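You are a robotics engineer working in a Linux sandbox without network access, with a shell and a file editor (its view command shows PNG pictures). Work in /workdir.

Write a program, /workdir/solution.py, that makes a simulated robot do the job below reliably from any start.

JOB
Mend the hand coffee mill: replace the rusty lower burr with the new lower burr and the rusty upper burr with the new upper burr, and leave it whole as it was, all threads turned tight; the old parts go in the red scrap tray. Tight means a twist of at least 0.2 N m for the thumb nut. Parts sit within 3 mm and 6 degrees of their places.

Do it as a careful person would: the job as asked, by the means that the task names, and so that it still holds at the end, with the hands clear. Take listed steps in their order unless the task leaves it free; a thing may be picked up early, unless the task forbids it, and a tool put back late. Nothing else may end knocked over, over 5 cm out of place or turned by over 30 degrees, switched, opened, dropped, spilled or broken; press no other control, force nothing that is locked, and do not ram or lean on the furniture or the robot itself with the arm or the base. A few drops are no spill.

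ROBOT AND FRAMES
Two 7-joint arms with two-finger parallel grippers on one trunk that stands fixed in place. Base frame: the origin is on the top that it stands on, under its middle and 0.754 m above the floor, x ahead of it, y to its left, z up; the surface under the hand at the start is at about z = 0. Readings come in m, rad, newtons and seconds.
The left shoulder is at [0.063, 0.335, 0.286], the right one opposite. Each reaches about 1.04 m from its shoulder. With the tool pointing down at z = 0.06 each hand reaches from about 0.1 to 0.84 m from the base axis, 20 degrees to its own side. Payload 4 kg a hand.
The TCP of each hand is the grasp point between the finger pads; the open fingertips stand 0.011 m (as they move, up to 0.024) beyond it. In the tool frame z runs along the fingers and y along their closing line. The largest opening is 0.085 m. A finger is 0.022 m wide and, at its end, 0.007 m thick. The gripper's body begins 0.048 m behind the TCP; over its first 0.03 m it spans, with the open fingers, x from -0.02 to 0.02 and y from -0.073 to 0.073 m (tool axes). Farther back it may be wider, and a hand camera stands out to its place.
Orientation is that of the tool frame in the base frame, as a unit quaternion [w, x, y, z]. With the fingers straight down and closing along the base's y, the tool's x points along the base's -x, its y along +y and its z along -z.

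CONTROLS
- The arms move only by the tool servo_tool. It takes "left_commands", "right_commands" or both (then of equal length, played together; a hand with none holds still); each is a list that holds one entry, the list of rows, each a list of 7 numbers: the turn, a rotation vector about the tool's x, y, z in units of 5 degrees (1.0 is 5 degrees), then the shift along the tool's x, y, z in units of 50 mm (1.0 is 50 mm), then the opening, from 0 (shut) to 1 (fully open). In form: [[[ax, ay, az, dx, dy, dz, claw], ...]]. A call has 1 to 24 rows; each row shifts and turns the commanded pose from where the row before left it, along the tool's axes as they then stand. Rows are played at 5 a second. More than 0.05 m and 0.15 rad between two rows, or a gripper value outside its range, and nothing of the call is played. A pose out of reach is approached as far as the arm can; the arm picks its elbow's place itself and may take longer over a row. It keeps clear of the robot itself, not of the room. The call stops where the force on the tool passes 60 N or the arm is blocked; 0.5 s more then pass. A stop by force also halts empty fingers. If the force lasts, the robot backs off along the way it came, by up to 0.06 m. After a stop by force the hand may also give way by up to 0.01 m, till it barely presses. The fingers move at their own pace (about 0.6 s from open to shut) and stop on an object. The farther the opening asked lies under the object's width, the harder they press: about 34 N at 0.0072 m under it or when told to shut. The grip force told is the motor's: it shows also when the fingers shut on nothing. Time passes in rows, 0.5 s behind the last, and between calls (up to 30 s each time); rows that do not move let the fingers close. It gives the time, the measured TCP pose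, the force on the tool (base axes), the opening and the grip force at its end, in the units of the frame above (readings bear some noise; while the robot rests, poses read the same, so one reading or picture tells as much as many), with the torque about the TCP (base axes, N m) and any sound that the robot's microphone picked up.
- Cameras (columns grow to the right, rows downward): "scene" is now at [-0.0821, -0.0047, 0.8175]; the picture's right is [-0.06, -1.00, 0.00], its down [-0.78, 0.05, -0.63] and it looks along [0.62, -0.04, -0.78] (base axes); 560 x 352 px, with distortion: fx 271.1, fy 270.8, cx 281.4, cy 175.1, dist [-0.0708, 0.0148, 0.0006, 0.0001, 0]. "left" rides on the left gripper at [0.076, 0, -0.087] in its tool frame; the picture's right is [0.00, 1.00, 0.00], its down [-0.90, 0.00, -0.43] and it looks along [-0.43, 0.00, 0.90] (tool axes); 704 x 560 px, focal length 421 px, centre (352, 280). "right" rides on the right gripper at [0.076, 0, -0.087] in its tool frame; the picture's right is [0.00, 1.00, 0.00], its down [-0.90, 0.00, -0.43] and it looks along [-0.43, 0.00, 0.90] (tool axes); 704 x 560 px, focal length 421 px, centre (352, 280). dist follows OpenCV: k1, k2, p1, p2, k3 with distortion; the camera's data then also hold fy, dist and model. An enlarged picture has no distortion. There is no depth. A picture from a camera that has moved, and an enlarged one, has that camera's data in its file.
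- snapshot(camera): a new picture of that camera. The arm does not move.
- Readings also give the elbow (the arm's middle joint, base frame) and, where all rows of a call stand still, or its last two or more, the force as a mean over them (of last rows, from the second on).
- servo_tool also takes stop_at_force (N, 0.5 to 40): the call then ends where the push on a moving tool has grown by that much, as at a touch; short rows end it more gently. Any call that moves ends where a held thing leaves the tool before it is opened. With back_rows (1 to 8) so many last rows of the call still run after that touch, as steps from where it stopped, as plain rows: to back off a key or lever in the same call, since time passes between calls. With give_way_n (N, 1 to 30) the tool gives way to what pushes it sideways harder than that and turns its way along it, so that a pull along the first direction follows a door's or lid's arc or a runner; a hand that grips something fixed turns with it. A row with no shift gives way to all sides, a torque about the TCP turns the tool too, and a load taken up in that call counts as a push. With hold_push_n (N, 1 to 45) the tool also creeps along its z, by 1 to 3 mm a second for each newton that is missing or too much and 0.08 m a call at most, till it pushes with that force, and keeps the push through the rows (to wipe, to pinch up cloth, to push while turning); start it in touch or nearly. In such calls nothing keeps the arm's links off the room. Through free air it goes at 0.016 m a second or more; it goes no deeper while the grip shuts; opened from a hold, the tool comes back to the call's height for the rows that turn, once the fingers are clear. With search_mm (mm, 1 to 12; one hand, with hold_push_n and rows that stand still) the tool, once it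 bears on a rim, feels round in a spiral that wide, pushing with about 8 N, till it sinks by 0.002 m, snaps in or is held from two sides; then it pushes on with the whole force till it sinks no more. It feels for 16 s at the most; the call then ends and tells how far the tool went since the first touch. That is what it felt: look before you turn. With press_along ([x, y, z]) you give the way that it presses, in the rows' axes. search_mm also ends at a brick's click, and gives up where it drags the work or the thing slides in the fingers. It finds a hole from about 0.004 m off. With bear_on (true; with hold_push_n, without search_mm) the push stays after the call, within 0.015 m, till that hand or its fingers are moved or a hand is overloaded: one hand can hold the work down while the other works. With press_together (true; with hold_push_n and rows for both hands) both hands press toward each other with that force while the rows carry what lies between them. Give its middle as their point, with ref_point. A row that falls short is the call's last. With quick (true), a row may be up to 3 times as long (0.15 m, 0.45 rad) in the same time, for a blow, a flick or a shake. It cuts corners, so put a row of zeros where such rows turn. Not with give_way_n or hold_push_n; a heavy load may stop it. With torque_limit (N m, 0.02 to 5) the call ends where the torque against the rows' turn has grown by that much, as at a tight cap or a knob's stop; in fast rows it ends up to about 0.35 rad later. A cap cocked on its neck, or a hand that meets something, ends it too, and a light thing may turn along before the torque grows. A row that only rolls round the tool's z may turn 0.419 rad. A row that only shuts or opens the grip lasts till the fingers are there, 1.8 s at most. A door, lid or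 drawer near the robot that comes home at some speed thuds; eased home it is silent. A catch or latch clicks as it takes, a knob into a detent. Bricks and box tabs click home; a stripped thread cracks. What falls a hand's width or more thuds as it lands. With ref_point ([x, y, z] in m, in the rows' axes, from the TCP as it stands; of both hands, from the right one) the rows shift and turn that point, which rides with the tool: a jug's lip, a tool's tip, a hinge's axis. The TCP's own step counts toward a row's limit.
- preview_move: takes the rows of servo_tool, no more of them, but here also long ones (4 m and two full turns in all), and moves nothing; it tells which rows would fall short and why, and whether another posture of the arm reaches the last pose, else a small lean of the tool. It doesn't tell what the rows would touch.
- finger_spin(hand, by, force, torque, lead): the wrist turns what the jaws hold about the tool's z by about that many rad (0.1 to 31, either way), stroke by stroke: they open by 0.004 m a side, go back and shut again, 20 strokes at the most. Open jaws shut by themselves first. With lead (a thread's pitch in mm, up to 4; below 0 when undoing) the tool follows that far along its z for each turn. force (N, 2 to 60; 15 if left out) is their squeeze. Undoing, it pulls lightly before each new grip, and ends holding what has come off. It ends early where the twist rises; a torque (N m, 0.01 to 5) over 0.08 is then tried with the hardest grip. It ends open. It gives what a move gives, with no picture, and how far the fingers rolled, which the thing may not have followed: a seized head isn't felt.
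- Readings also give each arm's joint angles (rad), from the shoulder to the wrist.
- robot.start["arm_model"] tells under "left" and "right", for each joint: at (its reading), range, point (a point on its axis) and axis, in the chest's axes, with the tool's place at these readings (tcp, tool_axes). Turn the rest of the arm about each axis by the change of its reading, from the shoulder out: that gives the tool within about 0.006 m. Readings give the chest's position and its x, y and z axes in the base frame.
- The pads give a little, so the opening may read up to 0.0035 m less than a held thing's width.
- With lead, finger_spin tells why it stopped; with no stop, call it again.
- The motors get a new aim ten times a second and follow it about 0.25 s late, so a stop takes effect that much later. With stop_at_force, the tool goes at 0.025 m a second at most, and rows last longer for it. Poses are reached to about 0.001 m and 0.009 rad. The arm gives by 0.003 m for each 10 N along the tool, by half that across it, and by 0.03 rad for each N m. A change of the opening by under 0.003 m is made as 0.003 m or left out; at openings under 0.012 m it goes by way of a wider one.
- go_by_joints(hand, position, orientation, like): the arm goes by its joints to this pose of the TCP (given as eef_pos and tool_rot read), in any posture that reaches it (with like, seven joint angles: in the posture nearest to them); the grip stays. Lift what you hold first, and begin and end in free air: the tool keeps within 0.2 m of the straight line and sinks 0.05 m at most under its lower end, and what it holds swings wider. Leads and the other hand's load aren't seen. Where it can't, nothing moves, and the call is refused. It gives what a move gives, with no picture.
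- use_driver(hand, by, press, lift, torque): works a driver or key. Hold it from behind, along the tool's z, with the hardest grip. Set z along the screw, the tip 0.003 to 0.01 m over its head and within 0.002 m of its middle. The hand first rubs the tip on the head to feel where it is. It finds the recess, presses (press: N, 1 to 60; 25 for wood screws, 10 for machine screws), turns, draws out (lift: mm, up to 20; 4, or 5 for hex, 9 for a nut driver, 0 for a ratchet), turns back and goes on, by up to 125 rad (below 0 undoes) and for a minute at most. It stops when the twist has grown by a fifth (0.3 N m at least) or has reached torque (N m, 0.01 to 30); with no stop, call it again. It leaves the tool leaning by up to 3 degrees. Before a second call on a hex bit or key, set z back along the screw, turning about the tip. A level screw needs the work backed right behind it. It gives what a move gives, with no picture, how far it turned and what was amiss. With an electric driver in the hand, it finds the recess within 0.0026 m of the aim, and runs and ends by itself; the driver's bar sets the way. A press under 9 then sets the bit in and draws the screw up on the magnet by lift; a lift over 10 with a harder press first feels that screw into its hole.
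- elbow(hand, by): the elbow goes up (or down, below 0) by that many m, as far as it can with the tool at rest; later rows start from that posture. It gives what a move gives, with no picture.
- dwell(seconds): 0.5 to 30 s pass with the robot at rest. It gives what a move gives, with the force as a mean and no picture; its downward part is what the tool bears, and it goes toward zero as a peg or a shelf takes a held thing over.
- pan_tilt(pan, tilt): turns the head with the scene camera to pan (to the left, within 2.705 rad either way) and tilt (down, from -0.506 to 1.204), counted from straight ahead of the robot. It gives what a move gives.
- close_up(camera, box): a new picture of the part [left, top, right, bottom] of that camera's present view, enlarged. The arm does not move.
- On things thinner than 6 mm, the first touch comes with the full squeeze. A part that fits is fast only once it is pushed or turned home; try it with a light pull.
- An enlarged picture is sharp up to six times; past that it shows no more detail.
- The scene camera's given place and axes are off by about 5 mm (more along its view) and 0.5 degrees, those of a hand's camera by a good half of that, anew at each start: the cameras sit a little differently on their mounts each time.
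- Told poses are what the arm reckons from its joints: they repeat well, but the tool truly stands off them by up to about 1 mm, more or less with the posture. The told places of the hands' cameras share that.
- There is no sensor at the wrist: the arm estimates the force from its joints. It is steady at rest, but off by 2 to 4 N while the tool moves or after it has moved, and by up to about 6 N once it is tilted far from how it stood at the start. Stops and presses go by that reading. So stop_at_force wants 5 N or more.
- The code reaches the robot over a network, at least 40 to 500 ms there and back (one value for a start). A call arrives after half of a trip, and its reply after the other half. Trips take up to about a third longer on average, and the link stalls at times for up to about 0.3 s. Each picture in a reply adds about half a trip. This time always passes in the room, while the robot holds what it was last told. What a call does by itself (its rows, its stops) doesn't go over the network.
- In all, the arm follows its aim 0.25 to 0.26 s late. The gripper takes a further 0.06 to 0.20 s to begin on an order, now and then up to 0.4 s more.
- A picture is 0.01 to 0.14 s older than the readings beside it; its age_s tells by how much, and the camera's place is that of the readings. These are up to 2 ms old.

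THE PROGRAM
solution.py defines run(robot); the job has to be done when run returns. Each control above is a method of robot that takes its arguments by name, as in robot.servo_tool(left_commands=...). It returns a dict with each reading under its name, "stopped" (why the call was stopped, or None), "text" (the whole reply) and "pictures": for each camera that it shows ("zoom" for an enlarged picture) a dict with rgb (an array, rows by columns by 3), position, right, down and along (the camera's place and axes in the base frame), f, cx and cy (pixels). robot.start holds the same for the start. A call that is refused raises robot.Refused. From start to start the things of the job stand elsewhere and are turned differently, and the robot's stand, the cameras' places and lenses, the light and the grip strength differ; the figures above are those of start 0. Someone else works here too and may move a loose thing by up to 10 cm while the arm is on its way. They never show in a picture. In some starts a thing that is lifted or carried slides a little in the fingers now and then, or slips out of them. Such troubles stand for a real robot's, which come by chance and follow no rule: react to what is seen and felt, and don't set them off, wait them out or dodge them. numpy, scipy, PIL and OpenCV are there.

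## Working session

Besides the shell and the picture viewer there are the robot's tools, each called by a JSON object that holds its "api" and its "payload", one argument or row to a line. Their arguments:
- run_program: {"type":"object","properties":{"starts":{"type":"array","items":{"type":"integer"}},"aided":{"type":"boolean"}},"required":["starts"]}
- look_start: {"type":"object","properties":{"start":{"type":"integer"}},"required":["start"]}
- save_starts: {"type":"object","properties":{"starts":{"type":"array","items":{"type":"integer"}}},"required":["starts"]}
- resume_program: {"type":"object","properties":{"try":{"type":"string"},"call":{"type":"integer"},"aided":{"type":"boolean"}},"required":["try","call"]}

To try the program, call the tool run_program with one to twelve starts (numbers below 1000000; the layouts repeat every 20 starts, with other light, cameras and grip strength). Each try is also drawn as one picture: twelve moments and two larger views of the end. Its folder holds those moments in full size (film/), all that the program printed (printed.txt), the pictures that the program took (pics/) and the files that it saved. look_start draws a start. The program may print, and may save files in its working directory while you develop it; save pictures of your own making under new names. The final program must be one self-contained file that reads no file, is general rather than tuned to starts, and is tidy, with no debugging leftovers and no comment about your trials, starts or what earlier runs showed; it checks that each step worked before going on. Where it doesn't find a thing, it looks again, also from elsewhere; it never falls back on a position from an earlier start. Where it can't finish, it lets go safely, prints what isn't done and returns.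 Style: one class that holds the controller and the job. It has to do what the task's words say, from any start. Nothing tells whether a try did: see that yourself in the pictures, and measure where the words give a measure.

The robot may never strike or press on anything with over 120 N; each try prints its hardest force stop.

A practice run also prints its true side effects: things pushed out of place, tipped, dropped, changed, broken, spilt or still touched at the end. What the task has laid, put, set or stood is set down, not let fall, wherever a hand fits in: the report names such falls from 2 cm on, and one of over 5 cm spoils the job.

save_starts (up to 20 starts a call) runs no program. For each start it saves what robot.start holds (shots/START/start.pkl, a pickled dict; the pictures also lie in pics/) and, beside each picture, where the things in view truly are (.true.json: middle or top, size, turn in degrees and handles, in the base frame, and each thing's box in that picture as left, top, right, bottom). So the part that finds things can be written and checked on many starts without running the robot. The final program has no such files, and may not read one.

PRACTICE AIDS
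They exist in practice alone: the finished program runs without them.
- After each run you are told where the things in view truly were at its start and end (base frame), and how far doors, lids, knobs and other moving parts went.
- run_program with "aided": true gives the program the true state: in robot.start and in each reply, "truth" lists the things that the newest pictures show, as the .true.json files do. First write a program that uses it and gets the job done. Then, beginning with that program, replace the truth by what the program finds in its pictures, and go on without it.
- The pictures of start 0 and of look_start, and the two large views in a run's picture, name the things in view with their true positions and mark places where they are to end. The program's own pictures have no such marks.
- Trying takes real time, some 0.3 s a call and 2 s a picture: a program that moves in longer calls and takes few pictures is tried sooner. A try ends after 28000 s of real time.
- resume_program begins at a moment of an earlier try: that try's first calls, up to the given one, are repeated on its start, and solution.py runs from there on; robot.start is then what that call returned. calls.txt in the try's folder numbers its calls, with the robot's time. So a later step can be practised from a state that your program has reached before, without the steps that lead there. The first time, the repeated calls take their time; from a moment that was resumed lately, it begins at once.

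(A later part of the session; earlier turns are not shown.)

```bash
cd /workdir && for d in runs/026*; do echo == $d; grep -hE "^(DROPPED|RECOVERED|LIES|Mishap|RIG|ABORT)" $d/log.txt | cut -c1-260; done
```

```text
== runs/026_start0
RIG FAILED the right hand did not get where it should
LIES [116] crank True 0 [ 404.7 -199.2   13.6] lean 3.0 yaw 90.7 [(0.62, 0, 91), (0.4, 80, 178), (0.4, 160, -89)] cpu 4 TRUE [0.406, -0.244, 0.033] [0.009, 0.057] yaw -89.0 tilt 2
RECOVERED crank done  TRUE [0.406, -0.244, 0.033] [0.009, 0.057] yaw -89.0 tilt 2
RIG FAILED the right hand did not get where it should
LIES [151] crank True 0 [ 403.3 -200.7   14.1] lean 1.5 yaw 90.7 [(0.58, 0, 91), (0.39, 80, -180), (0.42, 160, -89)] cpu 3 TRUE [0.405, -0.245, 0.033] [0.009, 0.057] yaw -89.0 tilt 2
RECOVERED crank done  TRUE [0.405, -0.245, 0.033] [0.009, 0.057] yaw -89.0 tilt 2
RIG FAILED the right hand did not get where it should
LIES [179] crank True 0 [ 403.8 -201.2   16. ] lean 3.0 yaw 91.0 [(0.56, 0, 91), (0.35, 80, 180), (0.42, 160, -89)] cpu 4 TRUE [0.406, -0.244, 0.033] [0.009, 0.057] yaw -89.0 tilt 2
RECOVERED crank done  TRUE [0.505, 0.064, 0.244] [0.22, 0.269] yaw 91.0 tilt 3
== runs/026_start1
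DROPPED crank right 0 5  TRUE [0.656, 0.242, 0.023] [-0.022, 0.067] yaw -137.0 tilt 140
LIES [113] crank False 0 [555.3 -29.6 224. ] lean 0.0 yaw -90.2 [(0.4, 0, 0), (0.4, 80, 90), (0.38, 160, 179)] cpu 10 TRUE [0.655, 0.243, 0.02] [-0.028, 0.067] yaw -141.0 tilt 144
LIES [117] crank False 0 [555.3 -29.6 224. ] lean 0.0 yaw -90.2 [(0.44, 0, -90), (0.46, 80, 90), (0.38, 160, 92)] cpu 9 TRUE [0.655, 0.243, 0.02] [-0.028, 0.067] yaw -141.0 tilt 144
LIES [121] crank False 0 [555.3 -29.6 224. ] lean 0.0 yaw -90.2 [(0.45, 0, -90), (0.43, 80, 179), (0.34, 160, 66)] cpu 8 TRUE [0.655, 0.243, 0.02] [-0.028, 0.067] yaw -141.0 tilt 144
LIES [129] crank False 0 [555.3 -29.6 224. ] lean 0.0 yaw -90.2 [(0.45, 0, -90), (0.43, 80, -180), (0.38, 160, 91)] cpu 9 TRUE [0.655, 0.243, 0.02] [-0.028, 0.067] yaw -141.0 tilt 144
LIES [133] crank False 0 [555.3 -29.6 224. ] lean 0.0 yaw -90.2 [(0.36, 0, -91), (0.4, 80, 0), (0.34, 160, -93)] cpu 9 TRUE [0.655, 0.243, 0.02] [-0.028, 0.067] yaw -141.0 tilt 144
LIES [137] crank False 0 [555.3 -29.6 224. ] lean 0.0 yaw -90.2 [(0.38, 0, 80), (0.44, 80, -180), (0.44, 160, -98)] cpu 9 TRUE [0.655, 0.243, 0.02] [-0.028, 0.067] yaw -141.0 tilt 144
LIES [143] crank False 0 [555.3 -29.6 224. ] lean 0.0 yaw -90.2 [(0.36, 0, 0), (0.37, 80, 90), (0.31, 160, -180)] cpu 11 TRUE [0.655, 0.243, 0.02] [-0.028, 0.067] yaw -141.0 tilt 144
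LIES [149] crank False 0 [555.3 -29.6 224. ] lean 0.0 yaw -90.2 [(0.35, 0, 0), (0.37, 80, 91), (0.31, 160, 0)] cpu 11 TRUE [0.655, 0.243, 0.02] [-0.028, 0.067] yaw -141.0 tilt 144
LIES [155] crank False 0 [555.3 -29.6 224. ] lean 0.0 yaw -90.2 [(0.37, 80, 90), (0.35, 0, -180), (0.31, 160, -175)] cpu 11 TRUE [0.655, 0.243, 0.02] [-0.028, 0.067] yaw -141.0 tilt 144
LIES [163] crank False 0 [555.3 -29.6 224. ] lean 0.0 yaw -90.2 [(0.41, 0, -90), (0.48, 80, -178), (0.47, 160, -115)] cpu 10 TRUE [0.655, 0.243, 0.02] [-0.028, 0.067] yaw -141.0 tilt 144
LIES [167] crank False 0 [555.3 -29.6 224. ] lean 0.0 yaw -90.2 [(0.42, 0, -180), (0.41, 80, -90), (0.4, 160, 126)] cpu 7 TRUE [0.655, 0.243, 0.02] [-0.028, 0.067] yaw -141.0 tilt 144
LIES [171] crank False 0 [555.3 -29.6 224. ] lean 0.0 yaw -90.2 [(0.42, 0, 0), (0.42, 80, 90), (0.38, 160, 128)] cpu 6 TRUE [0.655, 0.243, 0.02] [-0.028, 0.067] yaw -141.0 tilt 144
LIES [179] crank False 0 [555.3 -29.6 224. ] lean 0.0 yaw -90.2 [(0.47, 0, 0), (0.74, 80, -180), (0.44, 160, 1)] cpu 8 TRUE [0.655, 0.243, 0.02] [-0.028, 0.067] yaw -141.0 tilt 144
LIES [183] crank False 0 [555.3 -29.6 224. ] lean 0.0 yaw -90.2 [(0.4, 0, -180), (0.54, 80, -180), (0.35, 160, 0)] cpu 9 TRUE [0.655, 0.243, 0.02] [-0.028, 0.067] yaw -141.0 tilt 144
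LIES [187] crank False 0 [555.3 -29.6 224. ] lean 0.0 yaw -90.2 [(0.41, 0, -180), (0.48, 80, 163), (0.37, 160, -1)] cpu 7 TRUE [0.655, 0.243, 0.02] [-0.028, 0.067] yaw -141.0 tilt 144
LIES [195] crank False 0 [555.3 -29.6 224. ] lean 0.0 yaw -90.2 [(0.45, 0, 72), (0.53, 80, -177), (0.39, 160, -149)] cpu 3 TRUE [0.655, 0.243, 0.02] [-0.028, 0.067] yaw -141.0 tilt 144
LIES [199] crank False 0 [555.3 -29.6 224. ] lean 0.0 yaw -90.2 [] cpu 0 TRUE [0.655, 0.243, 0.02] [-0.028, 0.067] yaw -141.0 tilt 144
LIES [204] crank False 0 [555.3 -29.6 224. ] lean 0.0 yaw -90.2 [(0.48, 80, -180), (0.44, 160, 177), (0.41, 0, 89)] cpu 7 TRUE [0.655, 0.243, 0.02] [-0.028, 0.067] yaw -141.0 tilt 144
LIES [214] crank False 0 [555.3 -29.6 224. ] lean 0.0 yaw -90.2 [(0.59, 80, 180), (0.46, 0, 90), (0.41, 160, -88)] cpu 11 TRUE [0.655, 0.243, 0.02] [-0.028, 0.067] yaw -141.0 tilt 144
LIES [218] crank False 0 [555.3 -29.6 224. ] lean 0.0 yaw -90.2 [(0.41, 80, -180), (0.41, 160, -89), (0.41, 0, 90)] cpu 11 TRUE [0.655, 0.243, 0.02] [-0.028, 0.067] yaw -141.0 tilt 144
LIES [222] crank False 0 [555.3 -29.6 224. ] lean 0.0 yaw -90.2 [(0.48, 80, 180), (0.46, 160, 85), (0.4, 0, 89)] cpu 8 TRUE [0.655, 0.243, 0.02] [-0.028, 0.067] yaw -141.0 tilt 144
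LIES [228] crank False 0 [555.3 -29.6 224. ] lean 0.0 yaw -90.2 [(0.38, 0, 90), (0.42, 80, 180), (0.38, 160, -57)] cpu 8 TRUE [0.655, 0.243, 0.02] [-0.028, 0.067] yaw -141.0 tilt 144
LIES [233] crank False 0 [555.3 -29.6 224. ] lean 0.0 yaw -90.2 [(0.36, 80, 0), (0.41, 160, -148), (0.36, 0, -140)] cpu 10 TRUE [0.655, 0.243, 0.02] [-0.028, 0.067] yaw -141.0 tilt 144
LIES [238] crank False 0 [555.3 -29.6 224. ] lean 0.0 yaw -90.2 [(0.36, 80, 179), (0.42, 160, -147), (0.36, 0, 55)] cpu 11 TRUE [0.655, 0.243, 0.02] [-0.028, 0.067] yaw -141.0 tilt 144
LIES [245] crank False 0 [555.3 -29.6 224. ] lean 0.0 yaw -90.2 [(0.45, 80, 180), (0.41, 0, 0), (0.36, 160, 1)] cpu 11 TRUE [0.655, 0.243, 0.02] [-0.028, 0.067] yaw -141.0 tilt 144
LIES [250] crank False 0 [555.3 -29.6 224. ] lean 0.0 yaw -90.2 [(0.35, 80, 127), (0.37, 0, 53), (0.41, 160, -137)] cpu 10 TRUE [0.655, 0.243, 0.02] [-0.028, 0.067] yaw -141.0 tilt 144
LIES [254] crank False 0 [555.3 -29.6 224. ] lean 0.0 yaw -90.2 [(0.39, 80, 124), (0.43, 160, -140), (0.37, 0, 34)] cpu 9 TRUE [0.655, 0.243, 0.02] [-0.028, 0.067] yaw -141.0 tilt 144
LIES [263] crank False 0 [555.3 -29.6 224. ] lean 0.0 yaw -90.2 [(0.56, 80, 179), (0.41, 0, 90), (0.46, 160, -91)] cpu 10 TRUE [0.655, 0.243, 0.02] [-0.028, 0.067] yaw -141.0 tilt 144
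LIES [267] crank False 0 [555.3 -29.6 224. ] lean 0.0 yaw -90.2 [(0.42, 80, 180), (0.39, 0, 90), (0.39, 160, -93)] cpu 9 TRUE [0.655, 0.243, 0.02] [-0.028, 0.067] yaw -141.0 tilt 144
LIES [271] crank False 0 [555.3 -29.6 224. ] lean 0.0 yaw -90.2 [(0.43, 80, 76), (0.44, 0, 179), (0.38, 160, 93)] cpu 8 TRUE [0.655, 0.243, 0.02] [-0.028, 0.067] yaw -141.0 tilt 144
ABORT Traceback (most recent call last):
== runs/026_start12
DROPPED crank right 51 6  TRUE [0.483, 0.013, 0.224] [0.17, 0.278] yaw 51.0 tilt 48
LIES [115] crank False 0 [489.3 -27.9  12. ] lean 0.0 yaw -90.1 [(0.45, 0, 71), (0.44, 80, 151), (0.52, 160, -115)] cpu 8 TRUE [0.483, 0.013, 0.224] [0.17, 0.278] yaw 51.0 tilt 48
LIES [119] crank False 0 [489.3 -27.9  12. ] lean 0.0 yaw -90.1 [(0.42, 0, 0), (0.43, 80, 154), (0.38, 160, -111)] cpu 9 TRUE [0.483, 0.013, 0.224] [0.17, 0.278] yaw 51.0 tilt 48
LIES [123] crank False 0 [489.3 -27.9  12. ] lean 0.0 yaw -90.1 [(0.47, 0, 90), (0.49, 80, 90), (0.39, 160, 96)] cpu 8 TRUE [0.483, 0.013, 0.224] [0.17, 0.278] yaw 51.0 tilt 48
LIES [131] crank False 0 [489.3 -27.9  12. ] lean 0.0 yaw -90.1 [(0.44, 0, -90), (0.46, 80, 0), (0.42, 160, -91)] cpu 11 TRUE [0.483, 0.013, 0.224] [0.17, 0.278] yaw 51.0 tilt 48
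LIES [135] crank False 0 [489.3 -27.9  12. ] lean 0.0 yaw -90.1 [(0.64, 0, -113), (0.58, 80, -23), (0.43, 160, 65)] cpu 9 TRUE [0.483, 0.013, 0.224] [0.17, 0.278] yaw 51.0 tilt 48
Mishap: the right hand did not get where it should.
LIES [153] crank False 0 [489.3 -27.9  12. ] lean 0.0 yaw -90.1 [(0.44, 0, 71), (0.43, 80, 90), (0.5, 160, -116)] cpu 8 TRUE [0.483, 0.013, 0.224] [0.17, 0.278] yaw 51.0 tilt 48
LIES [157] crank False 0 [489.3 -27.9  12. ] lean 0.0 yaw -90.1 [(0.43, 0, 0), (0.46, 80, 142), (0.36, 160, -2)] cpu 8 TRUE [0.483, 0.013, 0.224] [0.17, 0.278] yaw 51.0 tilt 48
LIES [161] crank False 0 [489.3 -27.9  12. ] lean 0.0 yaw -90.1 [(0.46, 0, -90), (0.42, 80, 179), (0.4, 160, 94)] cpu 7 TRUE [0.483, 0.013, 0.224] [0.17, 0.278] yaw 51.0 tilt 48
LIES [169] crank False 0 [489.3 -27.9  12. ] lean 0.0 yaw -90.1 [(0.41, 0, 90), (0.46, 80, -6), (0.38, 160, -92)] cpu 11 TRUE [0.483, 0.013, 0.224] [0.17, 0.278] yaw 51.0 tilt 48
LIES [173] crank False 0 [489.3 -27.9  12. ] lean 0.0 yaw -90.1 [(0.55, 0, -115), (0.6, 80, 180), (0.49, 160, 70)] cpu 9 TRUE [0.483, 0.013, 0.224] [0.17, 0.278] yaw 51.0 tilt 48
LIES [177] crank False 0 [489.3 -27.9  12. ] lean 0.0 yaw -90.1 [(0.55, 0, -90), (0.62, 80, 0), (0.53, 160, -96)] cpu 4 TRUE [0.483, 0.013, 0.224] [0.17, 0.278] yaw 51.0 tilt 48
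LIES [186] crank False 0 [489.3 -27.9  12. ] lean 0.0 yaw -90.1 [(0.41, 0, -180), (0.4, 80, 89), (0.31, 160, -10)] cpu 11 TRUE [0.483, 0.013, 0.224] [0.17, 0.278] yaw 51.0 tilt 48
LIES [190] crank False 0 [489.3 -27.9  12. ] lean 0.0 yaw -90.1 [(0.36, 0, -180), (0.37, 80, 91), (0.32, 160, -12)] cpu 11 TRUE [0.483, 0.013, 0.224] [0.17, 0.278] yaw 51.0 tilt 48
LIES [194] crank False 0 [489.3 -27.9  12. ] lean 0.0 yaw -90.1 [(0.41, 0, 180), (0.39, 80, 89), (0.33, 160, -11)] cpu 11 TRUE [0.483, 0.013, 0.224] [0.17, 0.278] yaw 51.0 tilt 48
LIES [202] crank False 0 [489.3 -27.9  12. ] lean 0.0 yaw -90.1 [(0.36, 0, 85), (0.41, 80, -157), (0.36, 160, 143)] cpu 3 TRUE [0.483, 0.013, 0.224] [0.17, 0.278] yaw 51.0 tilt 48
LIES [206] crank False 0 [489.3 -27.9  12. ] lean 0.0 yaw -90.1 [(0.42, 0, 174), (0.45, 80, -94), (0.3, 160, -107)] cpu 3 TRUE [0.483, 0.013, 0.224] [0.17, 0.278] yaw 51.0 tilt 48
LIES [210] crank False 0 [489.3 -27.9  12. ] lean 0.0 yaw -90.1 [(0.37, 0, 90), (0.38, 80, 172), (0.29, 160, -150)] cpu 3 TRUE [0.483, 0.013, 0.224] [0.17, 0.278] yaw 51.0 tilt 48
LIES [218] crank False 0 [489.3 -27.9  12. ] lean 0.0 yaw -90.1 [(0.42, 0, 81), (0.42, 80, -90), (0.39, 160, 1)] cpu 8 TRUE [0.483, 0.013, 0.224] [0.17, 0.278] yaw 51.0 tilt 48
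LIES [222] crank False 0 [489.3 -27.9  12. ] lean 0.0 yaw -90.1 [(0.4, 0, 0), (0.49, 80, -4), (0.38, 160, 133)] cpu 6 TRUE [0.483, 0.013, 0.224] [0.17, 0.278] yaw 51.0 tilt 48
LIES [226] crank False 0 [489.3 -27.9  12. ] lean 0.0 yaw -90.1 [(0.44, 0, 0), (0.47, 80, 90), (0.35, 160, 124)] cpu 7 TRUE [0.483, 0.013, 0.224] [0.17, 0.278] yaw 51.0 tilt 48
LIES [233] crank False 0 [489.3 -27.9  12. ] lean 0.0 yaw -90.1 [(0.57, 80, 180), (0.5, 160, -94), (0.48, 0, -90)] cpu 6 TRUE [0.483, 0.013, 0.224] [0.17, 0.278] yaw 51.0 tilt 48
LIES [238] crank False 0 [489.3 -27.9  12. ] lean 0.0 yaw -90.1 [(0.41, 80, 179), (0.39, 160, -84), (0.48, 0, 56)] cpu 7 TRUE [0.483, 0.013, 0.224] [0.17, 0.278] yaw 51.0 tilt 48
LIES [243] crank False 0 [489.3 -27.9  12. ] lean 0.0 yaw -90.1 [(0.5, 80, 90), (0.52, 160, -89), (0.44, 0, -26)] cpu 8 TRUE [0.483, 0.013, 0.224] [0.17, 0.278] yaw 51.0 tilt 48
LIES [253] crank False 0 [489.3 -27.9  12. ] lean 0.0 yaw -90.1 [(0.44, 80, 57), (0.39, 160, 2), (0.39, 0, 180)] cpu 10 TRUE [0.483, 0.013, 0.224] [0.17, 0.278] yaw 51.0 tilt 48
LIES [257] crank False 0 [489.3 -27.9  12. ] lean 0.0 yaw -90.1 [(0.41, 0, 179), (0.51, 80, 109), (0.39, 160, -178)] cpu 10 TRUE [0.483, 0.013, 0.224] [0.17, 0.278] yaw 51.0 tilt 48
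LIES [261] crank False 0 [489.3 -27.9  12. ] lean 0.0 yaw -90.1 [(0.48, 80, 3), (0.42, 160, -92), (0.44, 0, 91)] cpu 11 TRUE [0.483, 0.013, 0.224] [0.17, 0.278] yaw 51.0 tilt 48
LIES [268] crank False 0 [489.3 -27.9  12. ] lean 0.0 yaw -90.1 [(0.45, 0, 90), (0.54, 80, 91), (0.49, 160, 178)] cpu 4 TRUE [0.483, 0.013, 0.224] [0.17, 0.278] yaw 51.0 tilt 48
LIES [274] crank False 0 [489.3 -27.9  12. ] lean 0.0 yaw -90.1 [(0.5, 80, 179), (0.41, 0, 89), (0.41, 160, -87)] cpu 3 TRUE [0.483, 0.013, 0.224] [0.17, 0.278] yaw 51.0 tilt 48
LIES [281] crank False 0 [489.3 -27.9  12. ] lean 0.0 yaw -90.1 [(0.38, 160, -2), (0.5, 80, 0), (0.36, 0, 8)] cpu 8 TRUE [0.483, 0.013, 0.224] [0.17, 0.278] yaw 51.0 tilt 48
LIES [285] crank False 0 [489.3 -27.9  12. ] lean 0.0 yaw -90.1 [(0.53, 80, 1), (0.49, 160, 90), (0.45, 0, -90)] cpu 8 TRUE [0.483, 0.013, 0.224] [0.17, 0.278] yaw 51.0 tilt 48
LIES [289] crank False 0 [489.3 -27.9  12. ] lean 0.0 yaw -90.1 [(0.47, 80, 90), (0.39, 160, 179), (0.42, 0, 0)] cpu 11 TRUE [0.483, 0.013, 0.224] [0.17, 0.278] yaw 51.0 tilt 48
LIES [298] crank False 0 [489.3 -27.9  12. ] lean 0.0 yaw -90.1 [(0.44, 80, 90), (0.49, 160, -12), (0.51, 0, 90)] cpu 8 TRUE [0.483, 0.013, 0.224] [0.17, 0.278] yaw 51.0 tilt 48
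LIES [303] crank False 0 [489.3 -27.9  12. ] lean 0.0 yaw -90.1 [(0.44, 0, -91), (0.43, 80, -179), (0.44, 160, 135)] cpu 5 TRUE [0.483, 0.013, 0.224] [0.17, 0.278] yaw 51.0 tilt 48
LIES [309] crank False 0 [489.3 -27.9  12. ] lean 0.0 yaw -90.1 [(0.55, 80, -179), (0.53, 160, -133), (0.46, 0, 121)] cpu 4 TRUE [0.483, 0.013, 0.224] [0.17, 0.278] yaw 51.0 tilt 48
ABORT Traceback (most recent call last):
== runs/026_start13
RIG FAILED the right hand did not get where it should
LIES [118] crank True 0 [ 454.4 -228.2   10.7] lean 3.4 yaw 90.4 [(0.71, 0, 90), (0.43, 80, 91), (0.46, 160, -89)] cpu 5 TRUE [0.455, -0.274, 0.033] [0.009, 0.057] yaw -90.0 tilt 2
RECOVERED crank done  TRUE [0.455, -0.274, 0.033] [0.009, 0.057] yaw -90.0 tilt 2
RIG FAILED the right hand did not get where it should
LIES [146] crank True 0 [ 453.6 -228.1   12.1] lean 3.1 yaw 90.7 [(0.75, 0, 91), (0.41, 80, 83), (0.44, 160, -90)] cpu 5 TRUE [0.455, -0.274, 0.033] [0.009, 0.057] yaw -89.0 tilt 2
RECOVERED crank done  TRUE [0.455, -0.274, 0.033] [0.009, 0.057] yaw -89.0 tilt 2
RIG FAILED the right hand did not get where it should
LIES [178] crank True 0 [ 454.  -228.3   12.3] lean 3.6 yaw 90.4 [(0.72, 0, 90), (0.44, 80, 87), (0.44, 160, -90)] cpu 5 TRUE [0.455, -0.274, 0.033] [0.009, 0.057] yaw -89.0 tilt 2
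RECOVERED crank done  TRUE [0.554, 0.014, 0.244] [0.22, 0.269] yaw 91.0 tilt 3
== runs/026_start14
DROPPED crank right 0 10  TRUE [0.45, 0.197, 0.025] [0.005, 0.044] yaw 87.0 tilt 76
Mishap: the fingers did not close on the crank.
Mishap: the fingers did not close on the crank.
Mishap: the fingers did not close on the crank.
LIES [142] crank False 0 [504.7  23.2 224. ] lean 0.0 yaw -87.4 [(0.49, 0, -90), (0.52, 80, 0), (0.42, 160, -93)] cpu 10 TRUE [0.45, 0.197, 0.025] [0.005, 0.044] yaw 87.0 tilt 76
LIES [146] crank False 0 [504.7  23.2 224. ] lean 0.0 yaw -87.4 [(0.45, 0, 180), (0.4, 80, 90), (0.39, 160, -1)] cpu 9 TRUE [0.45, 0.197, 0.025] [0.005, 0.044] yaw 87.0 tilt 76
LIES [150] crank False 0 [504.7  23.2 224. ] lean 0.0 yaw -87.4 [(0.48, 0, 0), (0.46, 80, 90), (0.39, 160, -177)] cpu 10 TRUE [0.45, 0.197, 0.025] [0.005, 0.044] yaw 87.0 tilt 76
LIES [158] crank False 0 [504.7  23.2 224. ] lean 0.0 yaw -87.4 [(0.49, 0, -90), (0.44, 80, 0), (0.38, 160, 89)] cpu 10 TRUE [0.45, 0.197, 0.025] [0.005, 0.044] yaw 87.0 tilt 76
LIES [162] crank False 0 [504.7  23.2 224. ] lean 0.0 yaw -87.4 [(0.49, 0, 59), (0.48, 80, 149), (0.43, 160, -123)] cpu 10 TRUE [0.45, 0.197, 0.025] [0.005, 0.044] yaw 87.0 tilt 76
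LIES [166] crank True 80 [449.4 195.1  12.6] lean 4.1 yaw 177.1 [(0.87, 0, 180), (0.61, 80, -180), (0.9, 160, 4)] cpu 5 TRUE [0.45, 0.197, 0.025] [0.005, 0.044] yaw 87.0 tilt 76
< truncated lines 103-258 >
... cpu 6 TRUE [0.396, 0.203, 0.033] [0.009, 0.057] yaw -68.0 tilt 2
LIES [197] crank False 0 [497.3  -1.8  12. ] lean 0.0 yaw -90.3 [(0.46, 0, -90), (0.46, 80, 20), (0.44, 160, 87)] cpu 7 TRUE [0.396, 0.203, 0.033] [0.009, 0.057] yaw -68.0 tilt 2
LIES [202] crank False 0 [497.3  -1.8  12. ] lean 0.0 yaw -90.3 [(0.44, 80, -179), (0.39, 160, -84), (0.38, 0, 59)] cpu 3 TRUE [0.396, 0.203, 0.033] [0.009, 0.057] yaw -68.0 tilt 2
LIES [213] crank False 0 [497.3  -1.8  12. ] lean 0.0 yaw -90.3 [(0.43, 80, 90), (0.42, 160, -179), (0.42, 0, -180)] cpu 10 TRUE [0.396, 0.203, 0.033] [0.009, 0.057] yaw -68.0 tilt 2
LIES [217] crank False 0 [497.3  -1.8  12. ] lean 0.0 yaw -90.3 [(0.56, 0, -111), (0.61, 80, 0), (0.58, 160, 56)] cpu 6 TRUE [0.396, 0.203, 0.033] [0.009, 0.057] yaw -68.0 tilt 2
LIES [221] crank False 0 [497.3  -1.8  12. ] lean 0.0 yaw -90.3 [(0.47, 80, 1), (0.39, 160, -92), (0.4, 0, -90)] cpu 7 TRUE [0.396, 0.203, 0.033] [0.009, 0.057] yaw -68.0 tilt 2
LIES [227] crank True 0 [379.5 244.4  13.7] lean 2.9 yaw 111.7 [(0.36, 80, 22), (0.4, 160, -68), (0.64, 0, 112)] cpu 6 TRUE [0.396, 0.203, 0.033] [0.009, 0.057] yaw -68.0 tilt 2
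RECOVERED crank done  TRUE [0.396, 0.203, 0.033] [0.009, 0.057] yaw -68.0 tilt 2
DROPPED crank left 10 26  TRUE [0.423, 0.2, 0.025] [0.005, 0.044] yaw -48.0 tilt 76
LIES [265] crank False 0 [504.7  21.3 224. ] lean 0.0 yaw -90.0 [(0.45, 0, -90), (0.48, 80, 0), (0.4, 160, -92)] cpu 9 TRUE [0.423, 0.2, 0.025] [0.005, 0.044] yaw -48.0 tilt 76
LIES [269] crank False 0 [504.7  21.3 224. ] lean 0.0 yaw -90.0 [(0.42, 0, 0), (0.4, 80, 90), (0.36, 160, 0)] cpu 9 TRUE [0.423, 0.2, 0.025] [0.005, 0.044] yaw -48.0 tilt 76
LIES [273] crank False 0 [504.7  21.3 224. ] lean 0.0 yaw -90.0 [(0.41, 0, -90), (0.48, 80, -90), (0.39, 160, -92)] cpu 9 TRUE [0.423, 0.2, 0.025] [0.005, 0.044] yaw -48.0 tilt 76
LIES [281] crank False 0 [504.7  21.3 224. ] lean 0.0 yaw -90.0 [(0.44, 0, -90), (0.51, 80, -179), (0.4, 160, -102)] cpu 9 TRUE [0.423, 0.2, 0.025] [0.005, 0.044] yaw -48.0 tilt 76
LIES [285] crank False 0 [504.7  21.3 224. ] lean 0.0 yaw -90.0 [(0.42, 0, -90), (0.45, 80, -180), (0.42, 160, 92)] cpu 10 TRUE [0.423, 0.2, 0.025] [0.005, 0.044] yaw -48.0 tilt 76
Mishap: the right hand did not get where it should.
LIES [303] crank False 0 [504.7  21.3 224. ] lean 0.0 yaw -90.0 [(0.43, 0, 180), (0.42, 80, 174), (0.37, 160, 0)] cpu 9 TRUE [0.423, 0.2, 0.025] [0.005, 0.044] yaw -48.0 tilt 76
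LIES [307] crank False 0 [504.7  21.3 224. ] lean 0.0 yaw -90.0 [(0.43, 0, -90), (0.47, 80, 0), (0.39, 160, 88)] cpu 8 TRUE [0.423, 0.2, 0.025] [0.005, 0.044] yaw -48.0 tilt 76
LIES [311] crank False 0 [504.7  21.3 224. ] lean 0.0 yaw -90.0 [(0.5, 0, -90), (0.43, 80, -1), (0.4, 160, 93)] cpu 8 TRUE [0.423, 0.2, 0.025] [0.005, 0.044] yaw -48.0 tilt 76
LIES [319] crank False 0 [504.7  21.3 224. ] lean 0.0 yaw -90.0 [(0.42, 0, -90), (0.47, 80, 0), (0.43, 160, -90)] cpu 9 TRUE [0.423, 0.2, 0.025] [0.005, 0.044] yaw -48.0 tilt 76
LIES [323] crank False 0 [504.7  21.3 224. ] lean 0.0 yaw -90.0 [(0.47, 0, -90), (0.44, 80, 0), (0.42, 160, 92)] cpu 9 TRUE [0.423, 0.2, 0.025] [0.005, 0.044] yaw -48.0 tilt 76
Mishap: the right hand did not get where it should.
LIES [341] crank False 0 [504.7  21.3 224. ] lean 0.0 yaw -90.0 [(0.51, 0, -90), (0.42, 80, 1), (0.37, 160, 83)] cpu 9 TRUE [0.423, 0.2, 0.025] [0.005, 0.044] yaw -48.0 tilt 76
LIES [345] crank False 0 [504.7  21.3 224. ] lean 0.0 yaw -90.0 [(0.44, 0, -180), (0.42, 80, -179), (0.38, 160, -179)] cpu 8 TRUE [0.423, 0.2, 0.025] [0.005, 0.044] yaw -48.0 tilt 76
LIES [349] crank False 0 [504.7  21.3 224. ] lean 0.0 yaw -90.0 [(0.5, 0, -90), (0.5, 80, -90), (0.41, 160, -92)] cpu 8 TRUE [0.423, 0.2, 0.025] [0.005, 0.044] yaw -48.0 tilt 76
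LIES [357] crank False 0 [504.7  21.3 224. ] lean 0.0 yaw -90.0 [(0.53, 0, -90), (0.45, 80, 0), (0.4, 160, 94)] cpu 8 TRUE [0.423, 0.2, 0.025] [0.005, 0.044] yaw -48.0 tilt 76
LIES [361] crank True 80 [420.5 201.7  13.5] lean 4.5 yaw -137.0 [(0.4, 0, 132), (0.62, 80, -137), (0.4, 160, -119)] cpu 4 TRUE [0.423, 0.2, 0.025] [0.005, 0.044] yaw -48.0 tilt 76
Mishap: the crank slipped out of the fingers.
LIES [379] crank False 80 [420.4 202.7  12. ] lean 0.0 yaw -136.9 [(0.5, 0, -180), (0.61, 80, -1), (0.41, 160, 3)] cpu 6 TRUE [0.411, 0.142, 0.025] [0.005, 0.044] yaw -14.0 tilt 76
LIES [383] crank False 80 [420.4 202.7  12. ] lean 0.0 yaw -136.9 [(0.47, 0, 0), (0.55, 80, 0), (0.4, 160, 1)] cpu 6 TRUE [0.411, 0.142, 0.025] [0.005, 0.044] yaw -14.0 tilt 76
LIES [387] crank False 80 [420.4 202.7  12. ] lean 0.0 yaw -136.9 [(0.44, 0, -21), (0.6, 80, 91), (0.46, 160, 25)] cpu 4 TRUE [0.411, 0.142, 0.025] [0.005, 0.044] yaw -14.0 tilt 76
LIES [397] crank False 80 [420.4 202.7  12. ] lean 0.0 yaw -136.9 [(0.54, 0, 0), (0.51, 80, -90), (0.42, 160, 3)] cpu 6 TRUE [0.411, 0.142, 0.025] [0.005, 0.044] yaw -14.0 tilt 76
LIES [401] crank False 80 [420.4 202.7  12. ] lean 0.0 yaw -136.9 [(0.38, 0, 139), (0.43, 80, -104), (0.29, 160, 157)] cpu 4 TRUE [0.411, 0.142, 0.025] [0.005, 0.044] yaw -14.0 tilt 76
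LIES [405] crank False 80 [420.4 202.7  12. ] lean 0.0 yaw -136.9 [(0.48, 0, 0), (0.5, 80, -103), (0.38, 160, 21)] cpu 4 TRUE [0.411, 0.142, 0.025] [0.005, 0.044] yaw -14.0 tilt 76
LIES [411] crank False 80 [420.4 202.7  12. ] lean 0.0 yaw -136.9 [(0.5, 0, 90), (0.53, 80, 0), (0.46, 160, 91)] cpu 5 TRUE [0.411, 0.142, 0.025] [0.005, 0.044] yaw -14.0 tilt 76
LIES [417] crank False 80 [420.4 202.7  12. ] lean 0.0 yaw -136.9 [(0.41, 0, 35), (0.45, 80, 1), (0.51, 160, 87)] cpu 5 TRUE [0.411, 0.142, 0.025] [0.005, 0.044] yaw -14.0 tilt 76
LIES [423] crank False 80 [420.4 202.7  12. ] lean 0.0 yaw -136.9 [(0.41, 0, -101), (0.4, 80, 0), (0.42, 160, 0)] cpu 4 TRUE [0.411, 0.142, 0.025] [0.005, 0.044] yaw -14.0 tilt 76
LIES [430] crank False 80 [420.4 202.7  12. ] lean 0.0 yaw -136.9 [(0.33, 0, -50), (0.48, 80, 1), (0.33, 160, 128)] cpu 5 TRUE [0.411, 0.142, 0.025] [0.005, 0.044] yaw -14.0 tilt 76
LIES [434] crank True 80 [411.  142.9  12. ] lean 0.6 yaw -102.7 [(0.44, 0, 47), (0.61, 80, 1), (0.39, 160, 133)] cpu 5 TRUE [0.411, 0.142, 0.025] [0.005, 0.044] yaw -14.0 tilt 76
LIES [455] crank True 80 [402.9 282.9  12.1] lean 4.0 yaw -135.4 [(0.37, 0, 163), (0.55, 80, -135), (0.43, 160, 90)] cpu 4 TRUE [0.404, 0.283, 0.025] [0.005, 0.044] yaw -46.0 tilt 76
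Mishap: the crank slipped out of the fingers.
LIES [472] crank True 80 [394.3 277.2  12.4] lean 3.5 yaw -138.7 [(0.34, 0, 1), (0.5, 80, -139), (0.35, 160, 148)] cpu 5 TRUE [0.395, 0.277, 0.025] [0.005, 0.044] yaw -49.0 tilt 76
LIES [500] crank True 80 [465.1 202.6  13.8] lean 4.9 yaw 45.4 [(0.34, 0, 135), (0.52, 80, 45), (0.43, 160, -128)] cpu 4 TRUE [0.465, 0.201, 0.025] [0.005, 0.044] yaw 135.0 tilt 76
Mishap: the crank slipped out of the fingers.
LIES [520] crank False 0 [480.1 156.7  12. ] lean 0.0 yaw -51.2 [(0.44, 0, 147), (0.52, 80, -130), (0.39, 160, -46)] cpu 4 TRUE [0.457, 0.214, 0.033] [0.009, 0.057] yaw 128.0 tilt 2
LIES [524] crank False 0 [480.1 156.7  12. ] lean 0.0 yaw -51.2 [(0.44, 0, 46), (0.45, 80, -17), (0.36, 160, 52)] cpu 4 TRUE [0.457, 0.214, 0.033] [0.009, 0.057] yaw 128.0 tilt 2
LIES [528] crank True 0 [484.5 179.9  13.5] lean 3.2 yaw -51.2 [(0.61, 0, -51), (0.59, 80, 0), (0.35, 160, 125)] cpu 5 TRUE [0.457, 0.214, 0.033] [0.009, 0.057] yaw 128.0 tilt 2
RECOVERED crank done  TRUE [0.457, 0.214, 0.033] [0.009, 0.057] yaw 128.0 tilt 2
DROPPED crank left 0 32  TRUE [0.474, 0.213, 0.025] [0.005, 0.044] yaw -68.0 tilt 76
LIES [560] crank False 0 [504.7  21.3 224. ] lean 0.0 yaw -90.3 [(0.51, 0, -90), (0.47, 80, 1), (0.4, 160, -92)] cpu 8 TRUE [0.474, 0.213, 0.025] [0.005, 0.044] yaw -68.0 tilt 76
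LIES [564] crank False 0 [504.7  21.3 224. ] lean 0.0 yaw -90.3 [(0.43, 0, 0), (0.42, 80, 176), (0.37, 160, -2)] cpu 8 TRUE [0.474, 0.213, 0.025] [0.005, 0.044] yaw -68.0 tilt 76
LIES [568] crank False 0 [504.7  21.3 224. ] lean 0.0 yaw -90.3 [(0.47, 0, 0), (0.42, 80, -90), (0.43, 160, -180)] cpu 8 TRUE [0.474, 0.213, 0.025] [0.005, 0.044] yaw -68.0 tilt 76
LIES [576] crank False 0 [504.7  21.3 224. ] lean 0.0 yaw -90.3 [(0.52, 0, -90), (0.47, 80, -180), (0.38, 160, 93)] cpu 8 TRUE [0.474, 0.213, 0.025] [0.005, 0.044] yaw -68.0 tilt 76
LIES [580] crank False 0 [504.7  21.3 224. ] lean 0.0 yaw -90.3 [(0.43, 0, -90), (0.43, 80, -180), (0.41, 160, -91)] cpu 8 TRUE [0.474, 0.213, 0.025] [0.005, 0.044] yaw -68.0 tilt 76
Mishap: the right hand did not get where it should.
LIES [598] crank False 0 [504.7  21.3 224. ] lean 0.0 yaw -90.3 [(0.47, 0, 180), (0.41, 80, 176), (0.42, 160, -179)] cpu 8 TRUE [0.474, 0.213, 0.025] [0.005, 0.044] yaw -68.0 tilt 76
LIES [602] crank False 0 [504.7  21.3 224. ] lean 0.0 yaw -90.3 [(0.46, 0, -180), (0.39, 80, 90), (0.37, 160, -2)] cpu 8 TRUE [0.474, 0.213, 0.025] [0.005, 0.044] yaw -68.0 tilt 76
LIES [606] crank False 0 [504.7  21.3 224. ] lean 0.0 yaw -90.3 [(0.5, 0, -90), (0.46, 80, -90), (0.42, 160, -92)] cpu 8 TRUE [0.474, 0.213, 0.025] [0.005, 0.044] yaw -68.0 tilt 76
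LIES [614] crank False 0 [504.7  21.3 224. ] lean 0.0 yaw -90.3 [(0.49, 0, -90), (0.53, 80, -180), (0.4, 160, 93)] cpu 9 TRUE [0.474, 0.213, 0.025] [0.005, 0.044] yaw -68.0 tilt 76
LIES [618] crank False 0 [504.7  21.3 224. ] lean 0.0 yaw -90.3 [(0.53, 0, -90), (0.51, 80, -179), (0.41, 160, -102)] cpu 8 TRUE [0.474, 0.213, 0.025] [0.005, 0.044] yaw -68.0 tilt 76
Mishap: the right hand did not get where it should.
Mishap: the crank could not be measured.
LIES [699] crank False 0 [504.7  21.3 224. ] lean 0.0 yaw -85.2 [(0.47, 0, -90), (0.49, 80, 0), (0.39, 160, 92)] cpu 8 TRUE [0.474, 0.213, 0.025] [0.005, 0.044] yaw -68.0 tilt 76
LIES [703] crank False 0 [504.7  21.3 224. ] lean 0.0 yaw -85.2 [(0.46, 0, 180), (0.48, 80, 90), (0.46, 160, -179)] cpu 9 TRUE [0.474, 0.213, 0.025] [0.005, 0.044] yaw -68.0 tilt 76
LIES [707] crank False 0 [504.7  21.3 224. ] lean 0.0 yaw -85.2 [(0.46, 0, 0), (0.54, 80, 90), (0.39, 160, 170)] cpu 8 TRUE [0.474, 0.213, 0.025] [0.005, 0.044] yaw -68.0 tilt 76
LIES [715] crank False 0 [504.7  21.3 224. ] lean 0.0 yaw -85.2 [(0.47, 0, -90), (0.55, 80, -180), (0.36, 160, -109)] cpu 9 TRUE [0.474, 0.213, 0.025] [0.005, 0.044] yaw -68.0 tilt 76
LIES [719] crank False 0 [504.7  21.3 224. ] lean 0.0 yaw -85.2 [(0.41, 0, 90), (0.42, 80, -178), (0.38, 160, 90)] cpu 9 TRUE [0.474, 0.213, 0.025] [0.005, 0.044] yaw -68.0 tilt 76
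Mishap: the right hand did not get where it should.
LIES [737] crank False 0 [504.7  21.3 224. ] lean 0.0 yaw -85.2 [(0.47, 0, -90), (0.42, 80, 1), (0.38, 160, 93)] cpu 8 TRUE [0.474, 0.213, 0.025] [0.005, 0.044] yaw -68.0 tilt 76
LIES [741] crank False 0 [504.7  21.3 224. ] lean 0.0 yaw -85.2 [(0.49, 0, -90), (0.42, 80, 0), (0.35, 160, 93)] cpu 8 TRUE [0.474, 0.213, 0.025] [0.005, 0.044] yaw -68.0 tilt 76
LIES [745] crank False 0 [504.7  21.3 224. ] lean 0.0 yaw -85.2 [(0.43, 0, 180), (0.43, 80, 90), (0.42, 160, -179)] cpu 8 TRUE [0.474, 0.213, 0.025] [0.005, 0.044] yaw -68.0 tilt 76
LIES [753] crank False 0 [504.7  21.3 224. ] lean 0.0 yaw -85.2 [(0.46, 0, -90), (0.54, 80, -180), (0.44, 160, -90)] cpu 9 TRUE [0.474, 0.213, 0.025] [0.005, 0.044] yaw -68.0 tilt 76
Mishap: the right hand did not get where it should.
LIES [771] crank False 0 [504.7  21.3 224. ] lean 0.0 yaw -85.2 [(0.45, 0, -90), (0.46, 80, -5), (0.43, 160, -92)] cpu 8 TRUE [0.474, 0.213, 0.025] [0.005, 0.044] yaw -68.0 tilt 76
LIES [775] crank False 0 [504.7  21.3 224. ] lean 0.0 yaw -85.2 [(0.48, 0, 0), (0.41, 80, 90), (0.41, 160, -179)] cpu 8 TRUE [0.474, 0.213, 0.025] [0.005, 0.044] yaw -68.0 tilt 76
LIES [779] crank False 0 [504.7  21.3 224. ] lean 0.0 yaw -85.2 [(0.48, 0, 0), (0.56, 80, 90), (0.4, 160, -3)] cpu 8 TRUE [0.474, 0.213, 0.025] [0.005, 0.044] yaw -68.0 tilt 76
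LIES [787] crank False 0 [504.7  21.3 224. ] lean 0.0 yaw -85.2 [(0.41, 0, -90), (0.41, 80, 0), (0.37, 160, 89)] cpu 9 TRUE [0.474, 0.213, 0.025] [0.005, 0.044] yaw -68.0 tilt 76
Mishap: the right hand did not get where it should.
LIES [805] crank False 0 [504.7  21.3 224. ] lean 0.0 yaw -85.2 [(0.43, 0, -90), (0.47, 80, -1), (0.41, 160, 74)] cpu 5 TRUE [0.474, 0.213, 0.025] [0.005, 0.044] yaw -68.0 tilt 76
LIES [809] crank False 0 [504.7  21.3 224. ] lean 0.0 yaw -85.2 [(0.5, 0, 0), (0.46, 80, 90), (0.39, 160, -179)] cpu 5 TRUE [0.474, 0.213, 0.025] [0.005, 0.044] yaw -68.0 tilt 76
LIES [813] crank False 0 [504.7  21.3 224. ] lean 0.0 yaw -85.2 [(0.44, 0, 0), (0.48, 80, 90), (0.43, 160, 166)] cpu 5 TRUE [0.474, 0.213, 0.025] [0.005, 0.044] yaw -68.0 tilt 76
LIES [821] crank False 0 [504.7  21.3 224. ] lean 0.0 yaw -85.2 [(0.47, 0, -90), (0.49, 80, -179), (0.37, 160, 91)] cpu 6 TRUE [0.474, 0.213, 0.025] [0.005, 0.044] yaw -68.0 tilt 76
LIES [825] crank False 0 [504.7  21.3 224. ] lean 0.0 yaw -85.2 [(0.47, 0, -90), (0.4, 80, 180), (0.37, 160, 90)] cpu 6 TRUE [0.474, 0.213, 0.025] [0.005, 0.044] yaw -68.0 tilt 76
Mishap: the right hand did not get where it should.
LIES [843] crank False 0 [504.7  21.3 224. ] lean 0.0 yaw -85.2 [(0.42, 0, -90), (0.44, 80, 0), (0.37, 160, 92)] cpu 6 TRUE [0.474, 0.213, 0.025] [0.005, 0.044] yaw -68.0 tilt 76
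LIES [847] crank False 0 [504.7  21.3 224. ] lean 0.0 yaw -85.2 [(0.5, 0, 0), (0.43, 80, 90), (0.38, 160, -1)] cpu 6 TRUE [0.474, 0.213, 0.025] [0.005, 0.044] yaw -68.0 tilt 76
LIES [851] crank False 0 [504.7  21.3 224. ] lean 0.0 yaw -85.2 [(0.45, 0, -90), (0.4, 80, 17), (0.37, 160, 81)] cpu 5 TRUE [0.474, 0.213, 0.025] [0.005, 0.044] yaw -68.0 tilt 76
LIES [859] crank False 0 [504.7  21.3 224. ] lean 0.0 yaw -85.2 [(0.45, 0, -90), (0.58, 80, 179), (0.38, 160, 90)] cpu 6 TRUE [0.474, 0.213, 0.025] [0.005, 0.044] yaw -68.0 tilt 76
LIES [863] crank False 0 [504.7  21.3 224. ] lean 0.0 yaw -85.2 [(0.39, 0, 90), (0.42, 80, -178), (0.36, 160, 89)] cpu 6 TRUE [0.474, 0.213, 0.025] [0.005, 0.044] yaw -68.0 tilt 76
Mishap: the right hand did not get where it should.
RECOVERED crank failed  TRUE [0.474, 0.213, 0.025] [0.005, 0.044] yaw -68.0 tilt 76
== runs/026_start8
RIG FAILED the right hand did not get where it should
LIES [124] crank True 0 [ 613.9 -180.2   12.9] lean 2.7 yaw -44.5 [(0.71, 0, -44), (0.54, 80, 89), (0.42, 160, -5)] cpu 6 TRUE [0.583, -0.148, 0.033] [0.009, 0.057] yaw 136.0 tilt 2
RECOVERED crank done  TRUE [0.599, -0.175, 0.033] [0.009, 0.057] yaw 134.0 tilt 2
RIG FAILED the right hand did not get where it should
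LIES [162] crank True 0 [ 506.9 -141.1   12.5] lean 2.2 yaw -179.2 [(0.7, 0, -179), (0.44, 80, 90), (0.41, 160, 144)] cpu 7 TRUE [0.552, -0.14, 0.033] [0.009, 0.057] yaw 1.0 tilt 2
RECOVERED crank done  TRUE [0.552, -0.14, 0.033] [0.009, 0.057] yaw 1.0 tilt 2
RIG FAILED the right hand did not get where it should
LIES [194] crank True 0 [ 614.3 -181.5   13. ] lean 2.5 yaw -44.5 [(0.68, 0, -180), (0.63, 80, 90), (0.42, 160, -120)] cpu 6 TRUE [0.583, -0.15, 0.033] [0.009, 0.057] yaw 136.0 tilt 2
RECOVERED crank done  TRUE [0.554, 0.064, 0.244] [0.22, 0.269] yaw 91.0 tilt 3
```

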